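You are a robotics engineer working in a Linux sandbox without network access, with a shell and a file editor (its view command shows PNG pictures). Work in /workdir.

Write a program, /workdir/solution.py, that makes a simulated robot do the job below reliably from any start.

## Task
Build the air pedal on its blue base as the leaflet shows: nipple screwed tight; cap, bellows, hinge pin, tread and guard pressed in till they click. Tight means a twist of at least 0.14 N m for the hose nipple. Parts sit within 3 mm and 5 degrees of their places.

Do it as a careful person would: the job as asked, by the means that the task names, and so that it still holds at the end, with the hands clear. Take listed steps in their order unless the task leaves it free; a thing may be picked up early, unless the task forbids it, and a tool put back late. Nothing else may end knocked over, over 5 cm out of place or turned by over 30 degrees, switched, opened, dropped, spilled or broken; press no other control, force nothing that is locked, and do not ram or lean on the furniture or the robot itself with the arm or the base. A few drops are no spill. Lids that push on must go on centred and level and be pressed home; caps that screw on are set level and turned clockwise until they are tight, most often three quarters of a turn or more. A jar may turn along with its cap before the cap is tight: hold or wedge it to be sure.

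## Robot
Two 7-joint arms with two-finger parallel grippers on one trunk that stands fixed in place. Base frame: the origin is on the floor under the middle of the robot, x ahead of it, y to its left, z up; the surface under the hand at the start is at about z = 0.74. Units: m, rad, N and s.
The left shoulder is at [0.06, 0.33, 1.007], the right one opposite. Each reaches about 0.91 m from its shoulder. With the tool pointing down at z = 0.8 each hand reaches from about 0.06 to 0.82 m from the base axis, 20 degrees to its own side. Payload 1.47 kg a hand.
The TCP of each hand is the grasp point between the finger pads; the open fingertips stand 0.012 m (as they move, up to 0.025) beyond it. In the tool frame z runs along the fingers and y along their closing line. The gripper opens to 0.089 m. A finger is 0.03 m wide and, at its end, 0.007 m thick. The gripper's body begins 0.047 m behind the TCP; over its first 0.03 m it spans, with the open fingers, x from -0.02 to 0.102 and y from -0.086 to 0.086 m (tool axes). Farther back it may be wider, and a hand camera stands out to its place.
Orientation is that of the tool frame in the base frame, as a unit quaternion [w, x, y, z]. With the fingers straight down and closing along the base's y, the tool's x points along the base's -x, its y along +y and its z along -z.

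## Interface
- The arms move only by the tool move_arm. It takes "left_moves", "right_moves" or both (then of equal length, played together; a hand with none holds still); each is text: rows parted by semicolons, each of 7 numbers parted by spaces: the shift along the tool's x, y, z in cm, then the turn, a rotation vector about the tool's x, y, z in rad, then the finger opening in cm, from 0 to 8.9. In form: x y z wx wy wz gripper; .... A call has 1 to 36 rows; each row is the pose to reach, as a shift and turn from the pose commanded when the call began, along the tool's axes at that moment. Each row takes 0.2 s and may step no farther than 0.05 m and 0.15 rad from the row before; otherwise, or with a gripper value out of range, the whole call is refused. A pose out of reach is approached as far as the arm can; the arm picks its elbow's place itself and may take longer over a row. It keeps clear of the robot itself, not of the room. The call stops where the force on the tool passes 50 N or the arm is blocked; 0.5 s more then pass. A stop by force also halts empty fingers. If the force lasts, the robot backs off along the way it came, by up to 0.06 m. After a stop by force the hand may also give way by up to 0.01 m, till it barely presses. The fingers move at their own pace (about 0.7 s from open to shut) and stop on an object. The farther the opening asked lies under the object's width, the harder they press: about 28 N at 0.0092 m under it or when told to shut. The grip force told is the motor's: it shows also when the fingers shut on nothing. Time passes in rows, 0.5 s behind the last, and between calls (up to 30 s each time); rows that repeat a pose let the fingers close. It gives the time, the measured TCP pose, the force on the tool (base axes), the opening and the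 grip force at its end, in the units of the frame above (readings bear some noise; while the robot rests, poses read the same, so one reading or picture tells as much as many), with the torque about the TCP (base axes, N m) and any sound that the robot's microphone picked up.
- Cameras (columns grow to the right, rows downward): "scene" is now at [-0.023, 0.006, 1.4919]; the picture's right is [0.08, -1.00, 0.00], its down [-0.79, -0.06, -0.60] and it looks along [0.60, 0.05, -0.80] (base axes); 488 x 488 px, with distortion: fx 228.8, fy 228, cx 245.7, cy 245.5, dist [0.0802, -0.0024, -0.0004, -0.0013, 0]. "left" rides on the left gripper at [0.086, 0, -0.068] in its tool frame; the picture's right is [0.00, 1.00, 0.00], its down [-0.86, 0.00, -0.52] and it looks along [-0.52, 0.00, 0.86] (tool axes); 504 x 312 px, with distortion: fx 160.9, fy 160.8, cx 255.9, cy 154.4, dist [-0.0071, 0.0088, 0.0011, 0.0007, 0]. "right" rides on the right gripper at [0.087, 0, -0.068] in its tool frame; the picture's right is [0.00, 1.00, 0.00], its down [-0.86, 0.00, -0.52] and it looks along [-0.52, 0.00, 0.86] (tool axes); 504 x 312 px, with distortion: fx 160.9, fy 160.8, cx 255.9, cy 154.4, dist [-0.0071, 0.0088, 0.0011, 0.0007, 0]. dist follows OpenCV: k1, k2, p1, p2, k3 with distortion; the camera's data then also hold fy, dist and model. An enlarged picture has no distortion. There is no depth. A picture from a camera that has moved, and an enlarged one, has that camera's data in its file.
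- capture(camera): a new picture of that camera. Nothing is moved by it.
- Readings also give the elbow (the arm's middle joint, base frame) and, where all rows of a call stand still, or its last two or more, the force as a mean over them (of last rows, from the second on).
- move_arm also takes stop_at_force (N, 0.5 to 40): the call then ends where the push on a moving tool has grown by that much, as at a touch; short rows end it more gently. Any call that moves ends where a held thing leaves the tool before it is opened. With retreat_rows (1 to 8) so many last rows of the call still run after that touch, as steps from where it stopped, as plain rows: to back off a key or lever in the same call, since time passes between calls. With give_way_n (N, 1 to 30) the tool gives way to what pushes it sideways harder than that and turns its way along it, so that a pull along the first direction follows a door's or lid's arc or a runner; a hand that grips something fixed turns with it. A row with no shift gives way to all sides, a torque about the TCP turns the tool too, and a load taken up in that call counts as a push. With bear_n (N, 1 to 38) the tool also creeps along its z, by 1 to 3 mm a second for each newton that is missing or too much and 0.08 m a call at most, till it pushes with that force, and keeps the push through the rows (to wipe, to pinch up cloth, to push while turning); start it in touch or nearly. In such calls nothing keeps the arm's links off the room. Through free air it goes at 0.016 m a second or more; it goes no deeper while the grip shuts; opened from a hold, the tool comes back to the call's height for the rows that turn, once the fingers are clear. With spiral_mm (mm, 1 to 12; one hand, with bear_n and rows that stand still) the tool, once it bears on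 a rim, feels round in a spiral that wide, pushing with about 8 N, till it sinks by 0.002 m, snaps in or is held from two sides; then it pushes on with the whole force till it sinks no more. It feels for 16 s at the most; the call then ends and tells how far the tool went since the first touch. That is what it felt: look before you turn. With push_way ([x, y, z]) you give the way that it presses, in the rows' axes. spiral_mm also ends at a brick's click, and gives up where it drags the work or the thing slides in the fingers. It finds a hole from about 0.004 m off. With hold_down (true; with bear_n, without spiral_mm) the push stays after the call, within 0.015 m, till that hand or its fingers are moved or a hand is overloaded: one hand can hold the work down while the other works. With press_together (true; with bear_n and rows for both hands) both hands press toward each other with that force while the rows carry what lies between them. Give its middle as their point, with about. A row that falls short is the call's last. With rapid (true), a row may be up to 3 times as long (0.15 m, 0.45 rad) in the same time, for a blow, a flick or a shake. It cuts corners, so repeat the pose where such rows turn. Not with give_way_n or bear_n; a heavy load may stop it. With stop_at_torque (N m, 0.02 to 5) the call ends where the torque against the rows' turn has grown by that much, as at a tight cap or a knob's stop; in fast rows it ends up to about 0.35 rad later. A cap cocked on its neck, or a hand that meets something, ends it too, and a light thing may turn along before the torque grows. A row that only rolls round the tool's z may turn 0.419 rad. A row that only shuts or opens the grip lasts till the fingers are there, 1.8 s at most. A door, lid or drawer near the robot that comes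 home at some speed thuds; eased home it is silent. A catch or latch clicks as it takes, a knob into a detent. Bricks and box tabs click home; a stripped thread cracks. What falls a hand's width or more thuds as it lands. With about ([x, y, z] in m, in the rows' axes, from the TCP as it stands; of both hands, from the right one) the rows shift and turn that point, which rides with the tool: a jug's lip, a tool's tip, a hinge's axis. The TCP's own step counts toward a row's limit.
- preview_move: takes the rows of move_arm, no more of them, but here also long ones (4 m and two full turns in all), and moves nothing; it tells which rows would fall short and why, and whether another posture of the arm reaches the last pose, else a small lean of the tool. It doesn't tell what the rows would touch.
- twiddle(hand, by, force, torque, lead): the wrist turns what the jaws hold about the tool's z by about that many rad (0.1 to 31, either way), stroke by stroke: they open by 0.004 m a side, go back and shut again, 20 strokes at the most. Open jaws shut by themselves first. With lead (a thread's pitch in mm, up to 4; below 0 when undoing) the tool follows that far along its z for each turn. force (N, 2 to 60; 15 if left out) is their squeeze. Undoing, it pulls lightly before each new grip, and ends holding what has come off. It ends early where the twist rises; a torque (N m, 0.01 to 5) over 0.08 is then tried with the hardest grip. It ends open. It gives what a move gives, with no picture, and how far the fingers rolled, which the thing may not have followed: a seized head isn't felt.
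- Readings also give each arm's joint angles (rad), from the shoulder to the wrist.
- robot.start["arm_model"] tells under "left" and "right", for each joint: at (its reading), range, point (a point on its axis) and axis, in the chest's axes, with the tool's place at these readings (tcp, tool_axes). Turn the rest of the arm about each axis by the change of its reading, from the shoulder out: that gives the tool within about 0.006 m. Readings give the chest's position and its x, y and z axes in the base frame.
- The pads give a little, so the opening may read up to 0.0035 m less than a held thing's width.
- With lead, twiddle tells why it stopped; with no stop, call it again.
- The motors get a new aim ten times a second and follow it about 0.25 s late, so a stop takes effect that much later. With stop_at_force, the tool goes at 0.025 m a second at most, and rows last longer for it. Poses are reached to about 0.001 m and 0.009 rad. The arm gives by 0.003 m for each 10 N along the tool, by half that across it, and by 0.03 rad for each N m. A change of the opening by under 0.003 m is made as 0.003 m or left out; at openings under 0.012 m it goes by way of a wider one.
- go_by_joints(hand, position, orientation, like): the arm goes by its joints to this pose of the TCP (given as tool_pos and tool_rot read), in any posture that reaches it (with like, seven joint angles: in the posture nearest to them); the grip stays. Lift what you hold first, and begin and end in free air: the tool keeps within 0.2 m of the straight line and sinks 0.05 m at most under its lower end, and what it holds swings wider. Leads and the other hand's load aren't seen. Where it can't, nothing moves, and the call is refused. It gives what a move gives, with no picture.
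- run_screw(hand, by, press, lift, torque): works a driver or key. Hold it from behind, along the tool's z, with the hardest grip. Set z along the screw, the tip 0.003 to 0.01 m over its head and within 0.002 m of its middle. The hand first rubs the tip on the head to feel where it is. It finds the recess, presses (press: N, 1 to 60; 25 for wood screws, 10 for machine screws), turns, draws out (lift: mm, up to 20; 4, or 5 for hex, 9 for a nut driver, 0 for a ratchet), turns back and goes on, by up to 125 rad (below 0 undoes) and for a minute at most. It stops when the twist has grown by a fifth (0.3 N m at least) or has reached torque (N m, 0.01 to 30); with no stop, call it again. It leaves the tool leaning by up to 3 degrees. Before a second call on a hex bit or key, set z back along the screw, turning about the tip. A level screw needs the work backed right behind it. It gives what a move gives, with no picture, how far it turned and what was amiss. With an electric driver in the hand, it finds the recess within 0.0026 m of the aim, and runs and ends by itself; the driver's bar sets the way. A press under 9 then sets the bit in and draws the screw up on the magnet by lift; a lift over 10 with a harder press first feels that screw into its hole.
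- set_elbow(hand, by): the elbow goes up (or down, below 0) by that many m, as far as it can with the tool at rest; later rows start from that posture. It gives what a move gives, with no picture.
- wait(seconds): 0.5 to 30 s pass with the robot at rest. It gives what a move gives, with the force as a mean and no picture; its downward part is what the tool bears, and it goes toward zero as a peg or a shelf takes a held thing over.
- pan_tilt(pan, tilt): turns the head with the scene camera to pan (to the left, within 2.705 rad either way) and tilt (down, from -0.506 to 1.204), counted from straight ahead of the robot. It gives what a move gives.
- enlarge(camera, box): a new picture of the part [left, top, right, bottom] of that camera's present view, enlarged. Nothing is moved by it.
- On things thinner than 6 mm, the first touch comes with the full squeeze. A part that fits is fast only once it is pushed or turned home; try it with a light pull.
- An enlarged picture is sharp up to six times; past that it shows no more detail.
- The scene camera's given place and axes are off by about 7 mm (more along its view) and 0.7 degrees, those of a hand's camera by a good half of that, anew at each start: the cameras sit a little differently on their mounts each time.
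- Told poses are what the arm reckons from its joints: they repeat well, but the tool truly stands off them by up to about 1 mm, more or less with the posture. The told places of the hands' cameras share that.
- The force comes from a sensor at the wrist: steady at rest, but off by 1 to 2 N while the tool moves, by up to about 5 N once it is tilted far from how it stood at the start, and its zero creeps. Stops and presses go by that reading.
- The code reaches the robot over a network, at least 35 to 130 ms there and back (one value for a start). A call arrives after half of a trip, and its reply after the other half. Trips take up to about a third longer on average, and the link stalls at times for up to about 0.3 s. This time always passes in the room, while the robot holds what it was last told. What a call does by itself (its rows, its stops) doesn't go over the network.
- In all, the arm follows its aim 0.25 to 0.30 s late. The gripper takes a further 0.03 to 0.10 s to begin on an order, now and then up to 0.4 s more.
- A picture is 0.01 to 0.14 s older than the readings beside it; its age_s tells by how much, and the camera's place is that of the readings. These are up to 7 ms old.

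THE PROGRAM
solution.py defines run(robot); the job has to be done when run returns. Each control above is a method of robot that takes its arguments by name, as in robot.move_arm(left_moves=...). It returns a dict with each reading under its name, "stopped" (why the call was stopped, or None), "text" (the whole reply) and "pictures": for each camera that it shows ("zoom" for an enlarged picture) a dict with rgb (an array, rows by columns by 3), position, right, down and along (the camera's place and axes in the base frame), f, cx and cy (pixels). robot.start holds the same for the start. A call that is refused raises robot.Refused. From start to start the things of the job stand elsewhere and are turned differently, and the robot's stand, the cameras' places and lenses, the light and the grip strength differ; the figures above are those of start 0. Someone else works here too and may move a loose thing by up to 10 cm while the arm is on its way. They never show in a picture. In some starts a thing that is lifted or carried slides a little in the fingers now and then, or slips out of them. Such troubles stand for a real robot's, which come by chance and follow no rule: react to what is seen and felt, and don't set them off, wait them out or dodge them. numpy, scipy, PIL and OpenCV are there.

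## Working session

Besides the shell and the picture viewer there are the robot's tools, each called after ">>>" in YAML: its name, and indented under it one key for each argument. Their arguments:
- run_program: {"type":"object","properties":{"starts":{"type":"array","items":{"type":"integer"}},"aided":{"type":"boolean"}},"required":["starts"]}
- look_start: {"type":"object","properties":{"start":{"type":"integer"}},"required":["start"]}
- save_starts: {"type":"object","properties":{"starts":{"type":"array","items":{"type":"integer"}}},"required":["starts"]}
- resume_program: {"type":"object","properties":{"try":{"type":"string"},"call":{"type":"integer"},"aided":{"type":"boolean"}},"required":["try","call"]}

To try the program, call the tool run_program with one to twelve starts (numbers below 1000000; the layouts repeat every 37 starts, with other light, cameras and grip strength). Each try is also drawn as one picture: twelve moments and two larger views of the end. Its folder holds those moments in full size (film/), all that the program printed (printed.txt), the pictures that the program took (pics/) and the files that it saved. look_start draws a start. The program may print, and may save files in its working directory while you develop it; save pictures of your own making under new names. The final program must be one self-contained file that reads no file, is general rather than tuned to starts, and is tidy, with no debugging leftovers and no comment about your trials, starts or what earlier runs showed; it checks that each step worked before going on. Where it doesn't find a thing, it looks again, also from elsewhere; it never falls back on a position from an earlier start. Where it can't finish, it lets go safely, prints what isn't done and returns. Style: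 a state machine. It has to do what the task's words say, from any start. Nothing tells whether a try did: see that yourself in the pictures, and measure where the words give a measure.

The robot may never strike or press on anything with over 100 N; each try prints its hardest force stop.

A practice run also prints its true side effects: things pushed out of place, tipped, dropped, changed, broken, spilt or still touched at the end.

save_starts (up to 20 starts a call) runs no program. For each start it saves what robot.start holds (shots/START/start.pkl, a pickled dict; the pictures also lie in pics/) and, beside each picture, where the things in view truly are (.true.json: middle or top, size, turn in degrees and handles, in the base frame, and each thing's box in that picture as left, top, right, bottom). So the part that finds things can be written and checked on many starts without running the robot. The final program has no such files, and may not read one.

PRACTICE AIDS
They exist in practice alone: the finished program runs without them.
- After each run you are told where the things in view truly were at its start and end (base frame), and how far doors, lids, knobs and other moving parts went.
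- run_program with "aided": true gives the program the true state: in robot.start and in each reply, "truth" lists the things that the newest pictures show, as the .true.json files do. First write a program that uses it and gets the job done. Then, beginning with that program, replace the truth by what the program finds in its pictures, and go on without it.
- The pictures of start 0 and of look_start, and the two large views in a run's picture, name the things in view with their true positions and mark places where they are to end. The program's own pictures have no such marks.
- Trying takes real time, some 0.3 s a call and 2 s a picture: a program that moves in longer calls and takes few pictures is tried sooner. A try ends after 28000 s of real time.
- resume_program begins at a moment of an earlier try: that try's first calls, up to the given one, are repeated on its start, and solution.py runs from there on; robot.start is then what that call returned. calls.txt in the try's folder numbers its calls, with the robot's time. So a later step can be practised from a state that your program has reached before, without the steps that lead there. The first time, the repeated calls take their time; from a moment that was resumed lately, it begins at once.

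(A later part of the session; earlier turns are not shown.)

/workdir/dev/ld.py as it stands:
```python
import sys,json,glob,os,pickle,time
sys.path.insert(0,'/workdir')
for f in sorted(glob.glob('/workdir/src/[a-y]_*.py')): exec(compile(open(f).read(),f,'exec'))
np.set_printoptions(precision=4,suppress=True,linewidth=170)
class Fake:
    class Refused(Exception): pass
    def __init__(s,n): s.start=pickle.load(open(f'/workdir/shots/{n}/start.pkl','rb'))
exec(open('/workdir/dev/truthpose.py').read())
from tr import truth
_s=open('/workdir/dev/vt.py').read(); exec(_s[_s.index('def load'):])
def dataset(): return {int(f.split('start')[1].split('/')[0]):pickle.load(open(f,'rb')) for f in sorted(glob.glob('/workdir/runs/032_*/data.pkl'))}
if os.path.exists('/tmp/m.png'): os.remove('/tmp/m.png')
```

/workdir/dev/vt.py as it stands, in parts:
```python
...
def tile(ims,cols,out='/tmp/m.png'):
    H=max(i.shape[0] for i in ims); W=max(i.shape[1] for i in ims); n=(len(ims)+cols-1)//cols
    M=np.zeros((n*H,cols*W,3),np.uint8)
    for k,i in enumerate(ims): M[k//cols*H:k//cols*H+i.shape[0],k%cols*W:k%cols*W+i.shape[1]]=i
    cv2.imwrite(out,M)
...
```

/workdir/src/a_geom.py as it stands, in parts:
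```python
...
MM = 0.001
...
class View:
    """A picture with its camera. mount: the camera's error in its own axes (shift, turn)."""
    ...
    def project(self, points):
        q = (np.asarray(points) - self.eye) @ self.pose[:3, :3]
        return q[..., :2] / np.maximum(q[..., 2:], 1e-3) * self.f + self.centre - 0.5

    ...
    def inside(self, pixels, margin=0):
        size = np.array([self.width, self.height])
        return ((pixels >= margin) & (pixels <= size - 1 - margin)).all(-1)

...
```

```bash
cd /workdir; cat src/d_plan.py; cat dev/planall.py
```

```text
# ----------------------------------------------------------------------------
# The bench, and how to move over it
# ----------------------------------------------------------------------------

TABLE = 0.74
DOWNWARD = np.diag([-1.0, 1.0, -1.0])
PLAY = 0.018
ROUND = ('nipple', 'cap', 'bellows', 'spring', 'pin')


def on_side(height):
    """A thing lying with its x up and its z along the bench's x."""
    return frame((0, 0, height * MM), rot_z(np.pi) @ rot_y(-np.pi / 2))


def on_head(height):
    return frame((0, 0, height * MM), rot_x(np.pi))


# The ways in which each thing can rest on a level top.
RESTS = {
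    'base': [frame()], 'board': [frame()], 'rest': [frame()], 'tread': [frame()],
    'nipple': [on_side(12.2)], 'cap': [on_side(7.4), frame(), on_head(19)],
    'bellows': [frame(), on_side(22)], 'spring': [frame(), on_side(8.3)],
    'treadle': [frame((0, 0, 13 * MM))], 'pin': [on_side(8)], 'guard': [on_side(25), frame()],
}

# A way to pinch a part, in its frame. The hand comes along toward, or slopes from that about the closing
# axis (degrees); its lowest corner sinks so far past the point (mm).
Pinch = collections.namedtuple('Pinch', 'point closing toward width slopes sink')
X, Y, Z = np.eye(3)
LEANS = (0, 14, -14, 28, -28, 42, -42)
PINCHES = {
    'nipple': [Pinch((0, 0, z), Y, -X, 24.4, (0, 25, 45, -25, -34, -46, -52), 10) for z in (9, 12, 18)]
              + [Pinch((0, 0, 7), Y, -Z, 24.4, (0, 12, 24), 5.5)],
    'cap': [Pinch((0, 0, z), Y, -X, 14.8, (0, 25, 45, -25, -36, -44, -52, -60), 5.5) for z in (11, 14, 16)]
           + [Pinch((0, 0, 13), Y, -Z, 14.8, (0, 14, 28), 8), Pinch((0, 0, 7), Y, Z, 14.8, (0, -33, -46), 8)],
    'bellows': [Pinch((0, 0, 15), Y, -Z, 44, (0, 14, 28, 42), 9), Pinch((0, 0, 17), Y, -X, 44, (0, -34, -50), 10)],
    'spring': [Pinch((0, 0, 22), Y, -Z, 16.6, (0, 14, 28, 42), 9),
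               Pinch((0, 0, 23), Y, -X, 16.6, (0, -25, -33, -46, -52), 6)],
    'pin': [Pinch((0, 0, z), Y, -X, 16, (0, -12), 5.8) for z in (19, 22)],
    'treadle': [Pinch((x, 0, 7), Y, -Z, 58, LEANS, 9) for x in (55, 42, 70)],
    'tread': [Pinch((x, 0, 8), Y, -Z, 48, LEANS, 5) for x in (0, 15)],
    'guard': [Pinch((14, s * 48, 55), Y, -X, 3, (0, 25, 45, -20, -32, -46), 12) for s in SIDES]
             + [Pinch((14, 0, 93.5), Z, -X, 3, LEANS, 12), Pinch((0, 0, 88), X, -Z, 50, LEANS[:5], 10)],
}

# Where each part sits in the base's frame.
SEATS = {
    'nipple': [frame((BOSS[0] * MM, 0, 23 * MM))],
    'cap': [frame((BOSS[0] * MM, 0, 35 * MM))],
    'bellows': [frame((STUD[0] * MM, 0, 11 * MM))],
    'spring': [frame((POST[0] * MM, s * POST[1] * MM, 11 * MM)) for s in SIDES],
    'treadle': [frame((HINGE[0] * MM, 0, HINGE[1] * MM))],
    'pin': [frame((HINGE[0] * MM, -38 * MM, HINGE[1] * MM), rot_z(-np.pi / 2) @ on_side(0)[:3, :3])],
    'tread': [frame((-17 * MM, 0, 41 * MM))],
    'guard': [frame((SLOT[0] * MM, 0, 11 * MM))],
}


def twins(kind):
    """The poses of a part, in its own frame, in which it looks and works the same."""
    count = 16 if kind in ROUND else 2 if kind in ('tread', 'guard') else 1
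    turns = [frame(R=rot_z(2 * np.pi * k / count)) for k in range(count)]
    if kind == 'spring':
        turns += [on_head(29.5) @ T for T in turns]
    return np.array(turns)


@functools.lru_cache(None)
def holds(kind):
    """All ways to hold a part: poses of the tool in its frame, the widths and how poor each is."""
    found = []
    for rank, pinch in enumerate(PINCHES[kind]):
        balls = hand_balls(pinch.width * MM + PLAY)
        for slope, side in itertools.product(rad(pinch.slopes), SIDES):
            y, z = side * pinch.closing, rot(slope * pinch.closing) @ pinch.toward
            R = np.stack([np.cross(y, z), y, z], 1)
            lean = abs(slope)
            across = (14.5 - pinch.sink * np.sin(lean)) * min(1, lean / rad(25))
            depth = (pinch.sink - (14.5 - across) * np.sin(lean)) / np.cos(lean)
            on_pad = np.array([across * np.sign(R[:, 0] @ pinch.toward), 0, tip_length(pinch.width * MM) / MM - depth])
            pose = frame((pinch.point - R @ on_pad) * MM, R)
            if kind == 'pin' and R[2, 0] < 0:
                continue
            if (SHAPES[kind].gap(carry(pose, balls[:, :3])) > balls[:, 3] + 0.002).all():
                found.append((pose, pinch.width * MM, 0.04 * rank + 0.5 * lean))
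    return [np.array(column) for column in zip(*found)]


class Thing:
    def __init__(self, kind, pose):
        self.kind, self.shape, self.pose = kind, SHAPES[kind], pose
        self.fitted = False

    @property
    def middle(self):
        return carry(self.pose, self.shape.middle)


def place_balls(poses, balls):
    centres = balls[:, :3] @ poses[:, :3, :3].transpose(0, 2, 1) + poses[:, None, :3, 3]
    return np.concatenate([centres, np.broadcast_to(balls[:, 3:], centres.shape[:2] + (1,))], 2)


def backed(poses, distance):
    """Tool poses drawn back along their fingers."""
    return poses @ frame((0, 0, -distance))


Plan = collections.namedtuple('Plan', 'cost arm width tool stopover')


class Bench:
    """What stands where, and how much room that leaves for a hand."""

    def __init__(self):
        self.things = []
        self.surroundings = []

    def fence(self, base):
        """Keeps the hands off the leaflet behind the base and off the other jobs at its sides."""
        leaflet = prism([(198, 0), (400, 0), (400, 270), (315, 270)], -215, 255, axis=1)
        motor = block((40, 400), (-800, -415), (0, 190))
        side_job = block((20, 120), (430, 900), (0, 220))
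        side_parts = block((-300, 120), (440, 900), (0, 35))
        self.surroundings = [(Shape([solid]), frame(base.pose[:3, 3])) for solid in (leaflet, motor, side_job, side_parts)]

    def obstacles(self, without=()):
        return self.surroundings + [(t.shape, t.pose) for t in self.things if t not in without]

    def gaps(self, balls, without=(), enough=0.01):
        """For each set of balls, its clearance from the table and from every obstacle."""
        flat = balls.reshape(-1, 4)
        lows, highs = (np.ascontiguousarray(flat.T[:3] + s * (flat[:, 3] + enough)) for s in (-1, 1))
        gaps = [(balls[..., 2] - balls[..., 3]).min(1) - TABLE]
        for shape, pose in self.obstacles(without):
            corners = carry(pose, shape.corners)
            near = np.nonzero(((lows < corners.max(0)[:, None]) & (highs > corners.min(0)[:, None])).all(0))[0]
            gap = np.full(len(flat), enough)
            if len(near):
                radii = flat[near, 3]
                gap[near] = shape.gap(carry(inv(pose), flat[near, :3]), radii + enough) - radii
            gaps.append(gap.reshape(balls.shape[:2]).min(1))
        return np.stack(gaps, 1)

    def crowding(self, poses, opening, without=()):
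        """How tight it is for a hand at each pose: 0 if free, infinite if it would touch."""
        gaps = self.gaps(place_balls(poses, hand_balls(opening)), without)
        cost = np.sum(np.maximum(0, 1 - gaps / np.r_[0.004, [0.010] * (gaps.shape[1] - 1)]) ** 2, 1)
        return np.where(gaps.min(1) > 0.0012, cost, np.inf)

    def effort(self, arm, poses):
        """The strain of an arm at each pose, infinite if it cannot be there."""
        postures, strain = arm.chain.inverse(poses)
        free = self.gaps(arm.chain.link_balls(postures)).min(1) > 0.005
        off_trunk = backed(poses, 0.25)[:, 0, 3] > 0.22
        return np.where(free & off_trunk, strain, np.inf)

    def access(self, arm, thing, poses, widths, rise):
        """The cost of taking or leaving a thing with the tool at each pose; it comes or goes by rise."""
        cost = np.where(poses[:, 2, 2] < -0.3, 0.0, np.inf)
        if thing.kind in ROUND:
            cost[np.abs(poses[:, 2, 1]) > 0.1] = np.inf
        lifted = poses.copy()
        lifted[:, :3, 3] += rise
        for width in np.unique(widths):
            wide = min(width + PLAY, WIDEST)
            for where, opening in ((poses, width), (poses, wide), (backed(poses, 0.03), wide), (lifted, width)):
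                todo = np.nonzero((widths == width) & np.isfinite(cost))[0]
                if len(todo):
                    cost[todo] += 0.4 * self.crowding(where[todo], opening, [thing])
        for where in (poses, lifted, backed(poses, 0.06)):
            todo = np.nonzero(np.isfinite(cost))[0]
            if len(todo):
                cost[todo] += 0.4 * self.effort(arm, where[todo])
        return cost

    def costs(self, arm, thing, places, which, rise=0.05 * UP):
        """For a thing at each of the places and each chosen hold: the least cost, and that tool pose."""
        poses, widths, _ = holds(thing.kind)
        tools = places[:, None, None] @ twins(thing.kind)[None, None] @ poses[which][None, :, None]
        widths = np.broadcast_to(widths[which][None, :, None], tools.shape[:3])
        cost = self.access(arm, thing, tools.reshape(-1, 4, 4), widths.ravel(), rise).reshape(tools.shape[:3])
        best = cost.argmin(2)
        return cost.min(2), np.take_along_axis(tools, best[..., None, None, None], 2)[:, :, 0]

    def options(self, arms, thing, place, rise=0.05 * UP):
        """For each arm: the cost of every hold of a thing at a place, and the tool poses."""
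        faults = holds(thing.kind)[2]
        found = {}
        for arm in arms:
            cost, tools = self.costs(arm, thing, place[None], np.arange(len(faults)), rise)
            found[arm] = cost[0] + faults / 2, tools[0]
        return found

    def free_places(self, thing):
        """Poses in which a thing could be put down in the open, handy for the arms."""
        spots = np.array([(x, y, TABLE) for x in np.arange(0.42, 0.66, 0.03) for y in np.arange(-0.42, 0.43, 0.03)])
        obstacles = self.obstacles([thing])
        room = np.min([shape.gap(carry(inv(pose), spots + 0.005 * UP)) for shape, pose in obstacles], axis=0)
        room -= thing.shape.radius
        chosen = []
        for side in SIDES:
            merit = np.minimum(room, 0.07) - 0.12 * np.linalg.norm(spots[:, :2] - (0.5, side * 0.22), axis=1)
            best = np.where((room > 0.01) & (spots[:, 1] * side > 0), merit, -np.inf)
            chosen += [spots[best.argmax()]] * bool(np.isfinite(best.max()))
        places = []
        for spot, rest in itertools.product(chosen, RESTS[thing.kind]):
            centred = shifted(rest, -carry(rest, thing.shape.middle) * [1, 1, 0])
            count = 1 if thing.kind in ROUND and abs(rest[2, 2]) > 0.5 else 12
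            places += [frame(spot, rot_z(2 * np.pi * k / count)) @ centred for k in range(count)]
        return np.array(places)

    def plan(self, arms, thing, seat, rise, placing):
        """How to take a thing so that one of the placing arms can bring it to its seat.

        If no good hold serves both ends, the plan leads to a place where it can be taken anew."""
        take, leave = self.options(arms, thing, thing.pose), self.options(placing, thing, seat, rise)
        widths = holds(thing.kind)[1]
        plans = []
        for arm in placing:
            total = take[arm][0] + leave[arm][0]
            k = total.argmin()
            plans.append(Plan(total[k], arm, widths[k], take[arm][1][k], None))
        places = self.free_places(thing) if min(plans, key=lambda p: p.cost).cost > 1.6 else []
        if len(places):
            onward = np.full(len(places), np.inf)
            for arm in placing:
                which = np.argsort(leave[arm][0])[:40:2]
                onward = np.minimum(onward, (self.costs(arm, thing, places, which)[0] + leave[arm][0][which]).min(1))
            good = np.argsort(onward)[:8]
            for arm in arms:
                which = np.argsort(take[arm][0])[:20]
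                total = self.costs(arm, thing, places[good], which)[0] + take[arm][0][which]
                total = 0.5 * total + onward[good, None] + 0.8
                i, j = np.unravel_index(total.argmin(), total.shape)
                plans.append(Plan(total[i, j], arm, widths[which[j]], take[arm][1][which[j]], places[good[i]]))
        best = min(plans, key=lambda p: p.cost)
        if not np.isfinite(best.cost):
            raise Setback('no hand can take the ' + thing.kind)
        return best

    def outlook(self, arm, target, yaws, distance=0.22):
        """A pose from which a hand's camera sees a point past the fingers, turned by one of the yaws."""
        outward = unit(np.cross(target - arm.chain.points[0], UP))
        sight = np.array([0.087 - 0.25 * distance, 0, 0.97 * distance - 0.068])
        turns = [(lean, rot(rad(lean) * outward) @ rot_z(yaw) @ DOWNWARD) for lean in (0, 15, 30) for yaw in yaws]
        poses = np.array([frame(target - R @ sight, R) for _, R in turns])
        cost = self.effort(arm, poses) + self.crowding(poses, WIDEST) + [lean / 100 for lean, _ in turns]
        if not np.isfinite(cost.min()):
            raise Setback('the %s hand cannot look there' % arm.side)
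        return poses[cost.argmin()]

    def route(self, arm, start, end, splits=3):
        """Postures through which an arm gets from start to end with room to spare."""
        path = np.linspace(start, end, 25)
        poses = arm.chain.forward(path)[0]
        balls = hand_balls(arm.opening)
        if arm.load is not None:
            corners = carry(inv(arm.hold), arm.load.shape.corners[::3])
            balls = np.vstack([balls, np.insert(corners, 3, 0.002, axis=1)])
        balls = np.concatenate([place_balls(poses, balls), arm.chain.link_balls(path)], 1)
        gaps = self.gaps(balls, [arm.load], 0.03).min(1)
        places = poses[:, :3, 3]
        tight = gaps.min() < min(0.02, 0.8 * gaps[0], 0.8 * gaps[-1])
        sags = places[:, 2].min() < min(places[0, 2], places[-1, 2]) - 0.035
        strays = np.linalg.norm(places - np.linspace(places[0], places[-1], 25), axis=1).max() > 0.17
        if not (tight or sags or strays or np.abs(end - start).max() > 2.8):
            return [end]
        k = int(np.clip(gaps.argmin(), 3, 21)) if tight else 12
        middle = np.linspace(places[0], places[-1], 25)[k]
        for rise in (0.02, 0.06, 0.11, 0.18) if splits else ():
            place = (places[k] + middle) / 2
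            place[2] = max(places[k, 2], middle[2]) + rise
            via, strain = arm.chain.inverse(frame(place, poses[k, :3, :3])[None], path[k])
            if np.isfinite(strain[0]):
                legs = [self.route(arm, a, b, splits - 1) for a, b in ((start, via[0]), (via[0], end))]
                if all(legs):
                    return legs[0] + legs[1]
        return []

    def travel(self, arm, goal):
        """Takes a hand through free air to a pose."""
        postures, strain = arm.chain.inverse(goal[None])
        stages = self.route(arm, arm.joints, postures[0]) if np.isfinite(strain[0]) else []
        if not stages:
            raise Setback('the %s arm has no free way' % arm.side)
        for k, posture in enumerate(stages, 1):
            if not arm.swing_to(goal if k == len(stages) else arm.chain.forward(posture[None])[0][0], posture):
                raise Setback('the %s arm was stopped: %s' % (arm.side, arm.stopped))

    def park(self, arm):
        side = 1 if arm.side == 'left' else -1
        goal = frame((0.33, side * 0.47, 0.98), rot_z(side * np.pi / 2) @ DOWNWARD)
        if apart(arm.pose, goal)[0] > 0.02:
            self.travel(arm, goal)
exec(open('/workdir/dev/ld.py').read())
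BASES={11:(0.644,0.05),18:(0.694,0.05),25:(0.644,0.0),30:(0.644,-0.05)}
def world(s):
    th=true_things(truth(s))
    if not any(t.kind=='base' for t in th): th.append(Thing('base',frame((*BASES[s],TABLE))))
    b=Bench(); b.things=th; base=[t for t in th if t.kind=='base'][0]; b.fence(base)
    return b,base
def desc(T):
    return 'tilt %3d yaw %4d cam%s'%(np.degrees(angle(T[:3,2],-UP)),np.degrees(heading(-T[:3,0])),'^' if T[2,0]>0.01 else 'v')
if __name__=='__main__':
  for s in map(int,sys.argv[1:]):
    r=Fake(s); arms=[Arm(r,'left'),Arm(r,'right')]; b,base=world(s); out=[]; t0=time.time()
    for kind in SEATS:
        for t,seat in zip([t for t in b.things if t.kind==kind],SEATS[kind]):
            seat=base.pose@seat; rise=0.05*UP if kind!='pin' else np.array([0,-0.08,0])
            try:
                p=b.plan(arms,t,seat,rise,arms if kind!='pin' else arms[1:])
                o='%s %s%.1f'%(kind[:7],p.arm.side[0],p.cost)
                if p.stopover is not None:
                    t.pose=p.stopover; p=b.plan(arms,t,seat,rise,arms if kind!='pin' else arms[1:]); o+='>%s%.1f%s'%(p.arm.side[0],p.cost,'!' if p.stopover is not None else '')
            except Setback as e: o=kind+' NONE'
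            out.append(o); t.pose=seat
    print(s,'%.0fs'%(time.time()-t0),' | '.join(out),flush=True)
```

```bash
cd /workdir; cat dev/x0.py dev/truthpose.py dev/c1.py; cat dev/vt.py | sed -n '/def load/,$p'; cat tr.py; cat dev/show.sh
```

```text
import time, pickle
np.set_printoptions(precision=4,suppress=True,linewidth=170)
SQ={'bellows':0.007,'spring':0.007}
def extra(text):
    return ' | '.join(l for l in text.split('\n') if not l.startswith(('t:','left_','right_','chest','head','left joints','right joints')))
class Lab:
    def __init__(s,robot):
        s.robot=robot; s.arms=[Arm(robot,'left'),Arm(robot,'right')]; s.L,s.R=s.arms
        s.bench=Bench(); s.items={}; s.base=None; s.bench.things=[Thing('base',frame((0.593,0.0033,TABLE),rot_z(rad(1.2))))]
        for a in s.arms: a.asked=a.opening if a.opening>0.085 else a.asked
    def see(s,show=()):
        items=s.robot.enlarge(camera='scene',box=[150,150,350,350])['truth']
        new=true_things(items); kinds={t.kind for t in new}
        s.bench.things=new+[t for t in s.bench.things if t.kind not in kinds]
        for t in s.bench.things:
            if t.kind in show: print('  TRUE',t.kind,t.raw['centre'],'yaw',t.raw['yaw'],'tilt',t.raw['tilt'],t.raw['foot_top_z'])
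        b=s.get('base')
        if b:
            s.base=b
            if not s.bench.surroundings: s.bench.fence(b)
    def get(s,kind,i=0):
        l=[t for t in s.bench.things if t.kind==kind]
        return l[i] if len(l)>i else None
    def st(s,arm,tag):
        print('%s %s: pos %s err %s F %s open %.4f %s %s | %s'%(tag,arm.side[0],arm.pose[:3,3],((arm.pose[:3,3]-arm.aim[:3,3])*1000).round(1),arm.force,arm.opening,[l.split(':')[1] for l in arm.text.split('\n') if l.startswith(arm.side+'_grasp')],'STOP' if arm.stopped else '',extra(arm.text)[:330]))
    def zoom(s,arm,P,half=42,show=()):
        if arm is None:
            cam='scene'; v=View(s.robot.start['pictures']['scene']); v.dist=s.robot.start['pictures']['scene'].get('dist'); u=v.project(np.array(P))+0.5; hw=hh=half; W=H=488
        else:
            cam=arm.side; d=carry(inv(arm.pose),P)-[0.0865,0,-0.068]
            x,y,z=d[1],d@np.array([-0.8561,0,-0.5169]),d@np.array([-0.5169,0,0.8561])
            u=[252+161*x/z,156+161*y/z]; hw=half; hh=half*312/504; W,H=504,312
        a=np.clip(u[0],hw,W-hw); b=np.clip(u[1],hh,H-hh)
        r=s.robot.enlarge(camera=cam,box=[int(round(k)) for k in(a-hw,b-hh,a+hw,b+hh)])
        for t in true_things(r.get('truth',[])):
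            if t.kind in show: print('  TRUE',t.kind,t.raw['centre'],'yaw',t.raw['yaw'],'tilt',t.raw['tilt'],t.raw['foot_top_z'])
        return r
    def best(s,thing,seat,arms,rise=0.05*UP):
        take=s.bench.options(arms,thing,thing.pose); leave=s.bench.options(arms,thing,seat,rise)
        c=[((take[a][0]+leave[a][0]).min(),i) for i,a in enumerate(arms)]; a=arms[min(c)[1]]
        k=(take[a][0]+leave[a][0]).argmin(); print('plan',thing.kind,a.side,k,min(c)[0],desc(take[a][1][k]),'|',desc(leave[a][1][k]))
        return a,holds(thing.kind)[1][k],take[a][1][k],leave[a][1][k]
    def pick(s,arm,thing,width,tool,squeeze=0.012):
        s.bench.travel(arm,backed(tool,0.06)); arm.line(arm.aim,min(width+PLAY,WIDEST),dwell=2); s.zoom(arm,thing.middle,max(42,thing.shape.radius*1300))
        arm.line(tool,pace=0.02); s.st(arm,'down'); arm.grip(max(0,width-squeeze)); s.st(arm,'grip')
        arm.load=thing; arm.hold=inv(thing.pose)@tool
        arm.line(shifted(tool,0.06*UP),dwell=1); s.st(arm,'lift')
    def lookat(s,arm,P,yaw,elev,dist,half=42,show=()):
        d=rot_z(rad(yaw))@np.array([np.cos(rad(elev)),0,-np.sin(rad(elev))]); R=rot_z(rad(yaw))@rot_y(-rad(max(0,45-elev)))@DOWNWARD
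        s.bench.travel(arm,frame(np.array(P)-dist*d-R@[0.0865,0,-0.068],R)); arm.play([arm.aim]*2); s.zoom(arm,P,half,show)
def desc(T):
    return 'tilt %3d yaw %4d cam%s'%(np.degrees(angle(T[:3,2],-UP)),np.degrees(heading(-T[:3,0])),'^' if T[2,0]>0.01 else 'v')
def fetch(s,kind,seat,arms=None,i=0,rise=0.05*UP):
    for _ in range(3):
        s.see(); t=s.get(kind,i)
        arm,w,tool,place=s.best(t,seat,arms or s.arms,rise)
        for o in s.arms:
            if o is not arm: s.bench.park(o)
        s.pick(arm,t,w,tool,SQ.get(kind,0.012))
        if arm.opening>arm.asked+0.001: return arm,t,w,place
        arm.load=None; arm.grip(0.04); s.bench.park(arm)
def curve(s,arm,start,way,n,step=0.001,limit=32):
    f0=arm.force.copy(); out=[]
    for k in range(1,n+1):
        arm.play([shifted(start,way*step*k)]); f=arm.force-f0
        out.append('%.1f:%.1f(%.0f)%s'%((arm.pose[:3,3]-start[:3,3])@way*1000,-f@way,np.linalg.norm(f-(f@way)*way),extra(arm.text)))
        if -f@way>limit or arm.stopped: break
    print('curve',' '.join(out))
def presser(P,yaw=180,tilt=0):
    R=rot_z(rad(yaw))@rot_y(rad(tilt))@DOWNWARD
    return frame(np.array(P)-R@[14.5*MM*np.sign(-R[2,0])*(tilt!=0),0,tip_length(0)],R)

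def push(s,arm,way,limit,step=0.002,n=25,f0=None):
    f0=arm.force.copy() if f0 is None else f0; out=[]; p0=arm.pose[:3,3].copy(); side=np.zeros(3); a0=arm.aim[:3,3].copy(); goal=arm.aim
    for k in range(n):
        goal=shifted(goal,way*step+0.00015*side); arm.play([goal]); arm.aim=arm.aim if arm.stopped else goal; f=arm.force-f0; al=-f@way; side=f+al*way
        out.append('%.1f:%.1f(%.0f)%s'%((arm.pose[:3,3]-p0)@way*1000,al,np.linalg.norm(side),extra(arm.text)))
        if al>limit or arm.stopped or 'snap' in arm.text: break
    print('push',' '.join(out),'aim moved',((arm.aim[:3,3]-a0)*1000).round(1),'q',arm.joints)


KIND={'pedal base':'base','hose nipple':'nipple','dust cap':'cap','air bellows':'bellows','return spring':'spring','pedal treadle':'treadle','hinge pin':'pin','ribbed tread':'tread','toe guard':'guard','pedal parts board':'board','tread rest':'rest'}
def true_things(items):
    out=[]; seen=set()
    byaw=[t['yaw'] for t in items if t['name']=='pedal parts board']
    for t in items:
        k=KIND.get(t['name'])
        if not k or (k,tuple(t['centre'])) in seen: continue
        seen.add((k,tuple(t['centre'])))
        y=rad(t['yaw']); lying=t['tilt']>45; mid=SHAPES[k].middle.copy()
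        L=on_side(0)[:3,:3]
        if k=='base': R=rot_z(y+np.pi/2); mid=np.array([0,0,0.023])
        elif k=='nipple' and t['yaw']==-70: R=rot_z(rad(-160))@L
        elif k=='nipple': R=rot_z(y)@L if lying else np.eye(3)
        elif k=='cap': R=rot_z(y+np.pi)@L if lying else np.eye(3)
        elif k=='spring': R=rot_z(y)@L if lying else np.eye(3)
        elif k=='bellows': R=np.eye(3)
        elif k=='treadle': R=rot_z(y+np.pi/2); mid=np.array([0.051,0,0])
        elif k=='pin': R=rot_z(rad(byaw[0]) if byaw else y)@L
        elif k=='guard': R=rot_z(y-np.pi/2)@rot_y(np.pi/2)@rot_z(np.pi) if lying else rot_z(y+np.pi/2)
        elif k=='tread': R=rot_z(y+(np.pi/2 if t['size'][0]<t['size'][1] else 0)); mid=np.array([0,0,0.0065])
        elif k=='rest': R=rot_z(y+(np.pi/2 if t['size'][0]<t['size'][1] else 0))
        else: R=rot_z(y)
        p=np.array(t['centre'])-R@mid
        if k in('base','board','rest'): p[2]=TABLE
        th=Thing(k,frame(p,R)); th.raw=t; out.append(th)
    return out


import pickle
class Spy:
    def __init__(s,r): s.r=r; s.log=[]; s.tag=None
    def __getattr__(s,n): return getattr(s.r,n)
    def enlarge(s,**k):
        r=s.r.enlarge(**k); d=dict(r['pictures']['zoom']); side=k['camera']
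        s.log.append(dict(tag=s.tag,cam=side,data=d,truth=r.get('truth'),reply={a:b for a,b in r.items() if a.startswith(side)})); return r
def run(robot):
    spy=Spy(robot); arms=[Arm(spy,'left'),Arm(spy,'right')]; b=Bench()
    cams={a:Camera(spy,a.side,robot.start['pictures'][a.side],a) for a in arms}
    items=list(robot.start['truth'])
    for a in arms: b.park(a)
    robot.pan_tilt(pan=0,tilt=0.85); r=robot.capture(camera='scene'); sc=Camera(spy,'scene',r['pictures']['scene']); items+=r['truth']
    for y in (0.33,0,-0.33):
        spy.tag='tile'; v=sc.look([(x,y+d,TABLE) for x in (0.33,0.93) for d in(-0.2,0.2)],0)
    def things(items):
        th=true_things(items)
        return th
    b.things=things(items); base=[t for t in b.things if t.kind=='base']
    if not base:
        rgb=spy.log[1]['data']['rgb'].astype(int); m=((rgb[...,2]>rgb[...,0]+25)).astype(np.uint8); n,l,st,c=cv2.connectedComponentsWithStats(m); k=1+st[1:,4].argmax()
        p=View(spy.log[1]['data']).on_level(c[k],0.755); base=[Thing('base',frame((round((p[0]+0.006-0.594)/0.05)*0.05+0.594,round(p[1]/0.05)*0.05,TABLE)))]; b.things+=base
    base=base[0]; b.fence(base)
    try:
        for a,sg in zip(arms,(1,-1)):
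            for yaw in (20,110,200):
                b.travel(a,b.outlook(a,base.middle,[rad(sg*yaw)])); a.play([a.aim]*2); spy.tag='calib'; cams[a].look(carry(base.pose,base.shape.corners),0.015)
            b.park(a)
        last=None
        for t in sorted(b.things,key=lambda t:t.pose[1,3]):
            if t.kind not in SEATS: continue
            try:
                take=b.options(arms,t,t.pose); seat=shifted(base.pose@SEATS[t.kind][0],0.006*UP); leave=b.options(arms,t,seat)
                tot={a:take[a][0]+np.minimum(leave[a][0],2) for a in arms}; a=min(arms,key=lambda a:tot[a].min()); k=tot[a].argmin()
                if not np.isfinite(tot[a][k]): print('no hold',t.kind); continue
                if last is not None and last is not a: b.park(last)
                last=a; w=holds(t.kind)[1][k]
                b.travel(a,backed(take[a][1][k],0.07)); a.line(a.aim,min(w+PLAY,WIDEST),dwell=3); spy.tag=t.kind; cams[a].look(carry(t.pose,t.shape.corners),0.02)
            except Setback as e: print(t.kind,e)
    except Setback as e: print(e)
    pickle.dump(dict(log=spy.log,items=items),open('data.pkl','wb'))
def load(path,mount=None):
    path=path[:-4] if path.endswith('.png') else path
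    d=json.load(open(path+'.json')); d['rgb']=cv2.imread(path+'.png')[...,::-1].copy()
    v=View(d,mount); v.name=os.path.basename(path); return v
def pic(run,n,mount=None):
    return load(glob.glob(f'/workdir/runs/{run:03d}_*/pics/{n:03d}_*.png')[0],mount)
def overlay(v,items,sc=2,covers=(),spacing=3):
    im=cv2.resize(v.rgb[...,::-1],None,fx=sc,fy=sc,interpolation=cv2.INTER_CUBIC)
    for sh,T in items:
        o=Outline(v,sh,T,[c for c in list(items)+list(covers) if c[1] is not T],spacing)
        for p in (o.pixels+0.5)*sc-0.5: cv2.circle(im,(int(round(p[0]*4)),int(round(p[1]*4))),3,(255,0,255),-1,cv2.LINE_AA,2)
    if v.height!=v.width: im=im[::-1,::-1].copy()
    cv2.putText(im,getattr(v,'name',''),(3,12),0,0.4,(0,0,255),1)
    return im
def tile(ims,cols,out='/tmp/m.png'):
    H=max(i.shape[0] for i in ims); W=max(i.shape[1] for i in ims); n=(len(ims)+cols-1)//cols
    M=np.zeros((n*H,cols*W,3),np.uint8)
    for k,i in enumerate(ims): M[k//cols*H:k//cols*H+i.shape[0],k%cols*W:k%cols*W+i.shape[1]]=i
    cv2.imwrite(out,M)
def rectify(v,T,xr,yr,res=5,grid=10):
    # plane z=0 of frame T; x right, y up
    xs=np.arange(xr[0],xr[1],1/res); ys=np.arange(yr[1],yr[0],-1/res)
    X,Y=np.meshgrid(xs,ys); P=carry(T,np.stack([X,Y,0*X],-1)*MM)
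    p=v.project(P).astype(np.float32)
    im=cv2.remap(v.rgb[...,::-1].copy(),p[...,0],p[...,1],cv2.INTER_CUBIC)
    o=im.copy()
    for x in range(int(np.ceil(xr[0]/grid))*grid,xr[1],grid):
        u=int((x-xr[0])*res); cv2.line(o,(u,0),(u,len(ys)),(0,0,0),1); cv2.putText(im,str(x),(u+1,10),0,0.35,(0,0,255),1)
    for y in range(int(np.ceil(yr[0]/grid))*grid,yr[1],grid):
        u=int((yr[1]-y)*res); cv2.line(o,(0,u),(len(xs),u),(0,0,0),1); cv2.putText(im,str(y),(1,u-1),0,0.35,(0,0,255),1)
    return cv2.addWeighted(im,0.7,o,0.3,0)
import json,sys
def truth(s):
    out={}
    for c in ('scene','left','right'):
        for t in json.load(open(f'shots/{s}/pics/000_{c}.true.json'))['things']:
            out[(t['name'],tuple(t['centre']))]=t
    return list(out.values())
if __name__=='__main__':
    names=set()
    for s in range(37):
        for t in truth(s): names.add(t['name'])
    for n in sorted(names):
        print('==',n)
        for s in range(37):
            for t in truth(s):
                if t['name']==n: print(s,t['centre'],t['size'],t['yaw'],t['tilt'],t['foot_top_z'],{k:v for k,v in t.items() if k not in('name','centre','size','yaw','tilt','foot_top_z','box')} or '')
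#!/bin/bash
# show.sh run cols scale n
rm -f /tmp/m.png; d=$(ls -d /workdir/runs/$1_* | head -1); cat $d/printed.txt | grep -v '^  File\|^    \|^$' | cut -c1-${W:-400} | head -${H:-70}
python3 /workdir/dev/mont.py /tmp/m.png $2 $3 r $(for f in $d/pics/*zoom.png; do python3 -c "import struct,sys;b=open('$f','rb').read(24);w,h=struct.unpack('>II',b[16:24]);print('$f' if w!=h or '$ALL' else '')"; done | grep . | tail -$4)
```

```bash
cd /workdir; cat dev/x6.py; cat dev/x3.py; ls dev shots | head -100; ls runs | tail -20
```

```text
def run(robot):
    s=Lab(robot); b=s.bench; s.L.asked=0.07; s.R.asked=WIDEST; L,R=s.L,s.R
    b.park(R); s.see(); B=s.base.pose; seat=B@SEATS['pin'][0]; y=B[:3,1]
    arm,t,w,place=fetch(s,'pin',seat,[R],rise=-0.085*y); s.zoom(arm,carry(arm.pose,[0,0,0.018]),160,['pin'])
    b.travel(R,shifted(place,-0.095*y+0.05*UP)); R.line(shifted(place,-0.083*y),dwell=2); s.zoom(R,carry(seat,[0,0,0]),84)
    Rl=B[:3,:3]@rot_z(rad(90))@rot_y(rad(20))@DOWNWARD
    if Rl[1,2]>0: Rl=B[:3,:3]@rot_z(rad(90))@rot_y(rad(-20))@DOWNWARD
    cands=[Rl,Rl@rot_z(np.pi)]; T=[]
    for Rr in cands:
        corner=np.array([14.5*MM*np.sign(-Rr[:,0]@y),0,tip_length(0.011)])
        T.append(frame(carry(B,np.array([-74,37,28])*MM)-Rr@corner,Rr))
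    e=b.effort(L,np.array(T)); print(e,[desc(x) for x in T],b.crowding(np.array(T),0.011,[s.base])); T=T[int(e.argmin())]
    L.grip(0.011); b.travel(L,shifted(T,0.02*y+0.04*UP)); L.line(shifted(T,0.006*y),dwell=1); L.line(T,dwell=2,pace=0.002); s.st(L,'brace'); s.zoom(L,carry(B,np.array([-74,37,28])*MM),84)
    f0=R.force.copy(); push(s,R,y,5,0.002,45); s.st(R,'in'); s.zoom(R,carry(seat,[0,0,0]),84,['pin','base','treadle'])
    if 'snap' not in R.text: push(s,R,y,32,0.0015,25,f0)
    s.zoom(R,carry(seat,[0,0,0]),84,['pin','base','treadle']); s.zoom(L,carry(B,np.array([-74,37,28])*MM),84)
    R.line(frame(R.pose[:3,3],R.aim[:3,:3])); R.grip(w+0.012); R.load=None; R.line(backed(R.aim,0.06),dwell=1); s.zoom(R,carry(seat,[0,0,0]),84,['pin','base','treadle'])
    L.line(shifted(L.aim,0.01*y)); L.line(shifted(L.aim,0.05*UP)); b.park(R); b.park(L); s.see(['pin','base','tread','guard'])
def run(robot):
    s=Lab(robot); b=s.bench; s.L.asked=0.036
    s.zoom(s.R,[0.672,0.005,0.768]); s.L.line(shifted(s.L.aim,0.06*UP)); s.zoom(s.R,[0.672,0.005,0.768])
    s.see()
    for a in s.arms: b.park(a)
    s.see(); N=s.get('nipple').pose[:3,3]; seat=frame((N[0],N[1],0.775))
    arm,t,w,place=fetch(s,'cap',shifted(seat,0.006*UP)); place=shifted(place,-0.006*UP)
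    s.zoom(arm,carry(arm.pose,[0,0,0.018]),50,['cap'])
    b.travel(arm,shifted(place,0.05*UP)); arm.line(shifted(place,0.017*UP),dwell=2); s.zoom(arm,carry(seat,[0,0,0.01]),60,['cap','nipple'])
    other=s.arms[arm is s.L]; s.lookat(other,carry(seat,[0,0,0.008]),90 if other is s.R else -90,15,0.2)
    curve(s,arm,arm.aim,-UP,14,limit=6); s.zoom(other,carry(seat,[0,0,0.008]),42,['cap','nipple'])
    arm.grip(w+0.012); arm.load=None; arm.line(backed(arm.aim,0.06),dwell=1); s.zoom(other,carry(seat,[0,0,0.008]),42,['cap','nipple'])
    arm.grip(0); P=carry(seat,[0,0,0.019]); T=presser(P+0.010*UP,-45 if arm is s.L else 45); b.travel(arm,shifted(T,0.03*UP)); arm.line(T,dwell=2); s.zoom(other,carry(seat,[0,0,0.008]),42)
    curve(s,arm,arm.aim,-UP,24,limit=34); s.zoom(other,carry(seat,[0,0,0.008]),42,['cap','nipple']); arm.line(shifted(arm.aim,0.06*UP),0.04,dwell=1);s.zoom(other,carry(seat,[0,0,0.008]),42,['cap','nipple'])
    b.park(other)
    s.see(); seat=s.base.pose@SEATS['bellows'][0]
    arm,t,w,place=fetch(s,'bellows',seat); s.zoom(arm,carry(arm.pose,[0,0,0.018]),70,['bellows'])
    b.travel(arm,shifted(place,0.05*UP)); arm.line(shifted(place,0.012*UP),dwell=2); s.zoom(arm,carry(seat,[0,0,0.01]),100,['bellows'])
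    curve(s,arm,arm.aim,-UP,20,limit=25); s.zoom(arm,carry(seat,[0,0,0.01]),100,['bellows','base'])
    arm.grip(w+0.012); arm.load=None; arm.line(backed(arm.aim,0.06),dwell=1); s.zoom(arm,carry(seat,[0,0,0.01]),70,['bellows','base'])
    for i in (0,1):
        b.park(arm); s.see(); seat=s.base.pose@SEATS['spring'][i]
        k=[j for j,t in enumerate([t for t in b.things if t.kind=='spring']) if t.pose[2,3]<0.745][0]
        arm,t,w,place=fetch(s,'spring',seat,i=k); s.zoom(arm,carry(arm.pose,[0,0,0.018]),70,['spring'])
        b.travel(arm,shifted(place,0.06*UP)); arm.line(shifted(place,0.019*UP),dwell=2); s.zoom(arm,carry(seat,[0,0,0.02]),80)
        curve(s,arm,arm.aim,-UP,12,0.002,limit=8)
        arm.grip(w+0.008); arm.load=None; arm.line(backed(arm.aim,0.06),dwell=1); s.zoom(arm,carry(seat,[0,0,0.01]),70,['spring','base'])
dev:
c1.py
e1.py
e2.py
e3.py
e4.py
e5.py
e6.py
ld.py
lib0.py
look.py
mk.sh
mont.py
pfit.py
planall.py
show.sh
truthpose.py
vt.py
x0.py
x1.py
x2.py
x3.py
x4.py
x5.py
x6.py
x7.py
x8.py
x9.py

shots:
0
1
10
11
12
13
14
15
16
17
18
19
2
20
21
22
23
24
25
26
27
28
29
3
30
31
32
33
34
35
36
4
5
6
7
8
9
024_start0
025_start0
026_start0
027_start0
028_start0
029_start0
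030_start0
031_start0
032_start3701
032_start3702
032_start3707
032_start3709
032_start3710
032_start3712
032_start3717
032_start3721
032_start3723
032_start3728
032_start3733
032_start3736
```

```bash
cd /workdir; cat > /tmp/a.py <<'E'
exec(open('/workdir/dev/ld.py').read())
D=dataset()
for s,d in D.items(): print(s,[l['tag'][:4]+l['cam'][0] for l in d['log']])
d=D[3707]
ims=[l['data']['rgb'][...,::-1] for l in d['log'] if l['tag']=='tile']
print([i.shape for i in ims], [l['data']['f'] for l in d['log']])
tile(ims,3)
E
python3 /tmp/a.py
```

```text
3701 ['tiles', 'tiles', 'tiles', 'calil', 'calil', 'calil', 'calir', 'calir', 'calir', 'capr', 'pinr', 'nippl', 'spril', 'belll', 'spril', 'treal', 'treal', 'guarl']
3702 ['tiles', 'tiles', 'tiles', 'calil', 'calil', 'calil', 'calir', 'calir', 'calir', 'capr', 'sprir', 'nippr', 'pinr', 'sprir', 'bellr', 'treal', 'trear', 'guarl']
3707 ['tiles', 'tiles', 'tiles', 'calil', 'calil', 'calil', 'calir', 'calir', 'calir', 'capr', 'pinr', 'sprir', 'nippr', 'sprir', 'treal', 'belll', 'treal', 'guarl']
3709 ['tiles', 'tiles', 'tiles', 'calil', 'calil', 'calil', 'calir', 'calir', 'calir', 'sprir', 'nippr', 'pinr', 'spril', 'capl', 'guarr', 'treal', 'treal', 'belll']
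3710 ['tiles', 'tiles', 'tiles', 'calil', 'calil', 'calil', 'calir', 'calir', 'calir', 'sprir', 'capr', 'pinr', 'nippr', 'sprir', 'guarl', 'belll', 'treal']
3712 ['tiles', 'tiles', 'tiles', 'calil', 'calil', 'calil', 'calir', 'calir', 'calir', 'sprir', 'pinr', 'sprir', 'capl', 'belll', 'treal', 'treal', 'guarl']
3717 ['tiles', 'tiles', 'tiles', 'calil', 'calil', 'calil', 'calir', 'calir', 'calir', 'nippr', 'pinr', 'spril', 'capl', 'spril', 'treal', 'belll', 'treal', 'guarl']
3721 ['tiles', 'tiles', 'tiles', 'calil', 'calil', 'calil', 'calir', 'calir', 'calir', 'sprir', 'nippr', 'pinr', 'sprir', 'treal', 'belll', 'guarl']
3723 ['tiles', 'tiles', 'tiles', 'calil', 'calil', 'calil', 'calir', 'calir', 'calir', 'sprir', 'pinr', 'capr', 'belll', 'nippl', 'spril', 'treal', 'treal', 'guarl']
3728 ['tiles', 'tiles', 'tiles', 'calil', 'calil', 'calil', 'calir', 'calir', 'calir', 'nippl', 'spril', 'capl', 'pinr', 'sprir', 'belll', 'treal', 'treal', 'guarl']
3733 ['tiles', 'tiles', 'tiles', 'calil', 'calil', 'calil', 'calir', 'calir', 'calir', 'sprir', 'pinr', 'capr', 'belll', 'spril', 'treal', 'trear', 'guarl']
3736 ['tiles', 'tiles', 'tiles', 'calil', 'calil', 'calil', 'calir', 'calir', 'calir', 'nippr', 'sprir', 'capr', 'spril', 'treal', 'belll', 'treal']
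[(488, 488, 3), (488, 488, 3), (488, 488, 3)] [889.1, 978.6, 881.8, 292.8, 352.7, 283.4, 291.6, 355.0, 284.5, 909.8, 557.7, 793.5, 864.9, 822.6, 345.9, 632.2, 454.5, 401.3]
```

View /tmp/m.png

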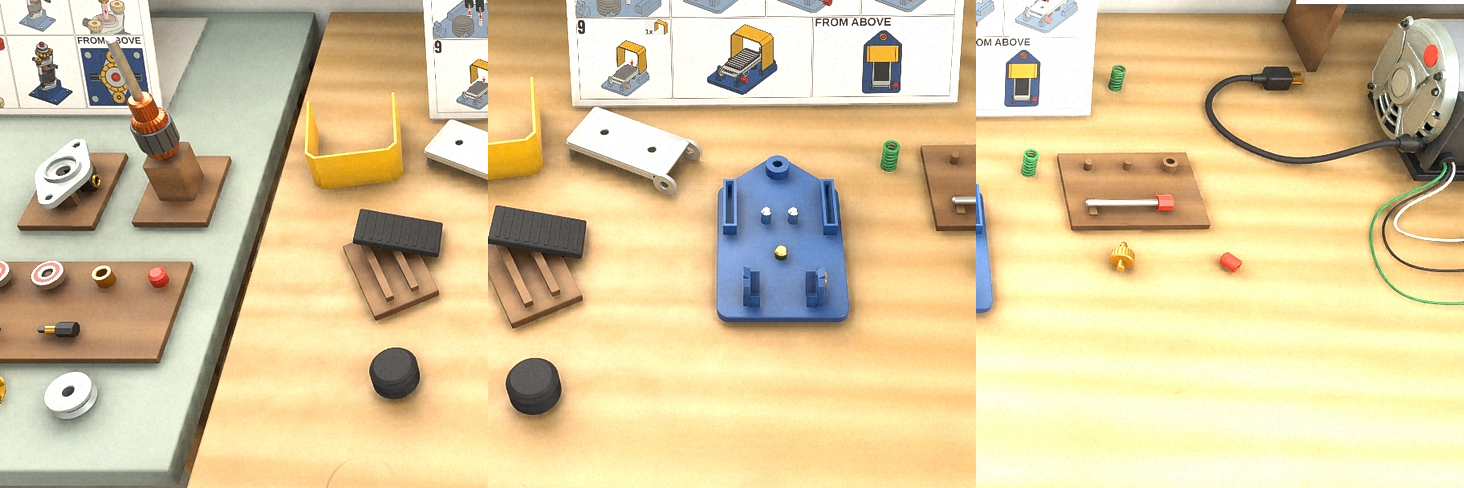

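```bash
cd /workdir; cat > /tmp/a.py <<'E'
exec(open('/workdir/dev/ld.py').read())
D=dataset()
ims=[]
for s,d in D.items():
    vs=[View(l['data']) for l in d['log'] if l['tag']=='tile']
    res=0.62
    xs=np.arange(1000,300,-1/res)*MM; ys=np.arange(520,-520,-1/res)*MM
    Y,X=np.meshgrid(ys,xs); P=np.stack([X,Y,0*X+0.745],-1)
    out=np.zeros(X.shape+(3,),np.uint8)
    for v in (vs[0],vs[2],vs[1]):
        p=v.project(P); m=v.inside(p); im=cv2.remap(v.rgb[...,::-1].copy(),p[...,0].astype(np.float32),p[...,1].astype(np.float32),cv2.INTER_AREA); out[m]=im[m]
    cv2.putText(out,str(s),(5,20),0,0.6,(0,0,255),2)
    ims.append(out)
tile(ims,3)
E
python3 /tmp/a.py
```

```text
(no output)
```

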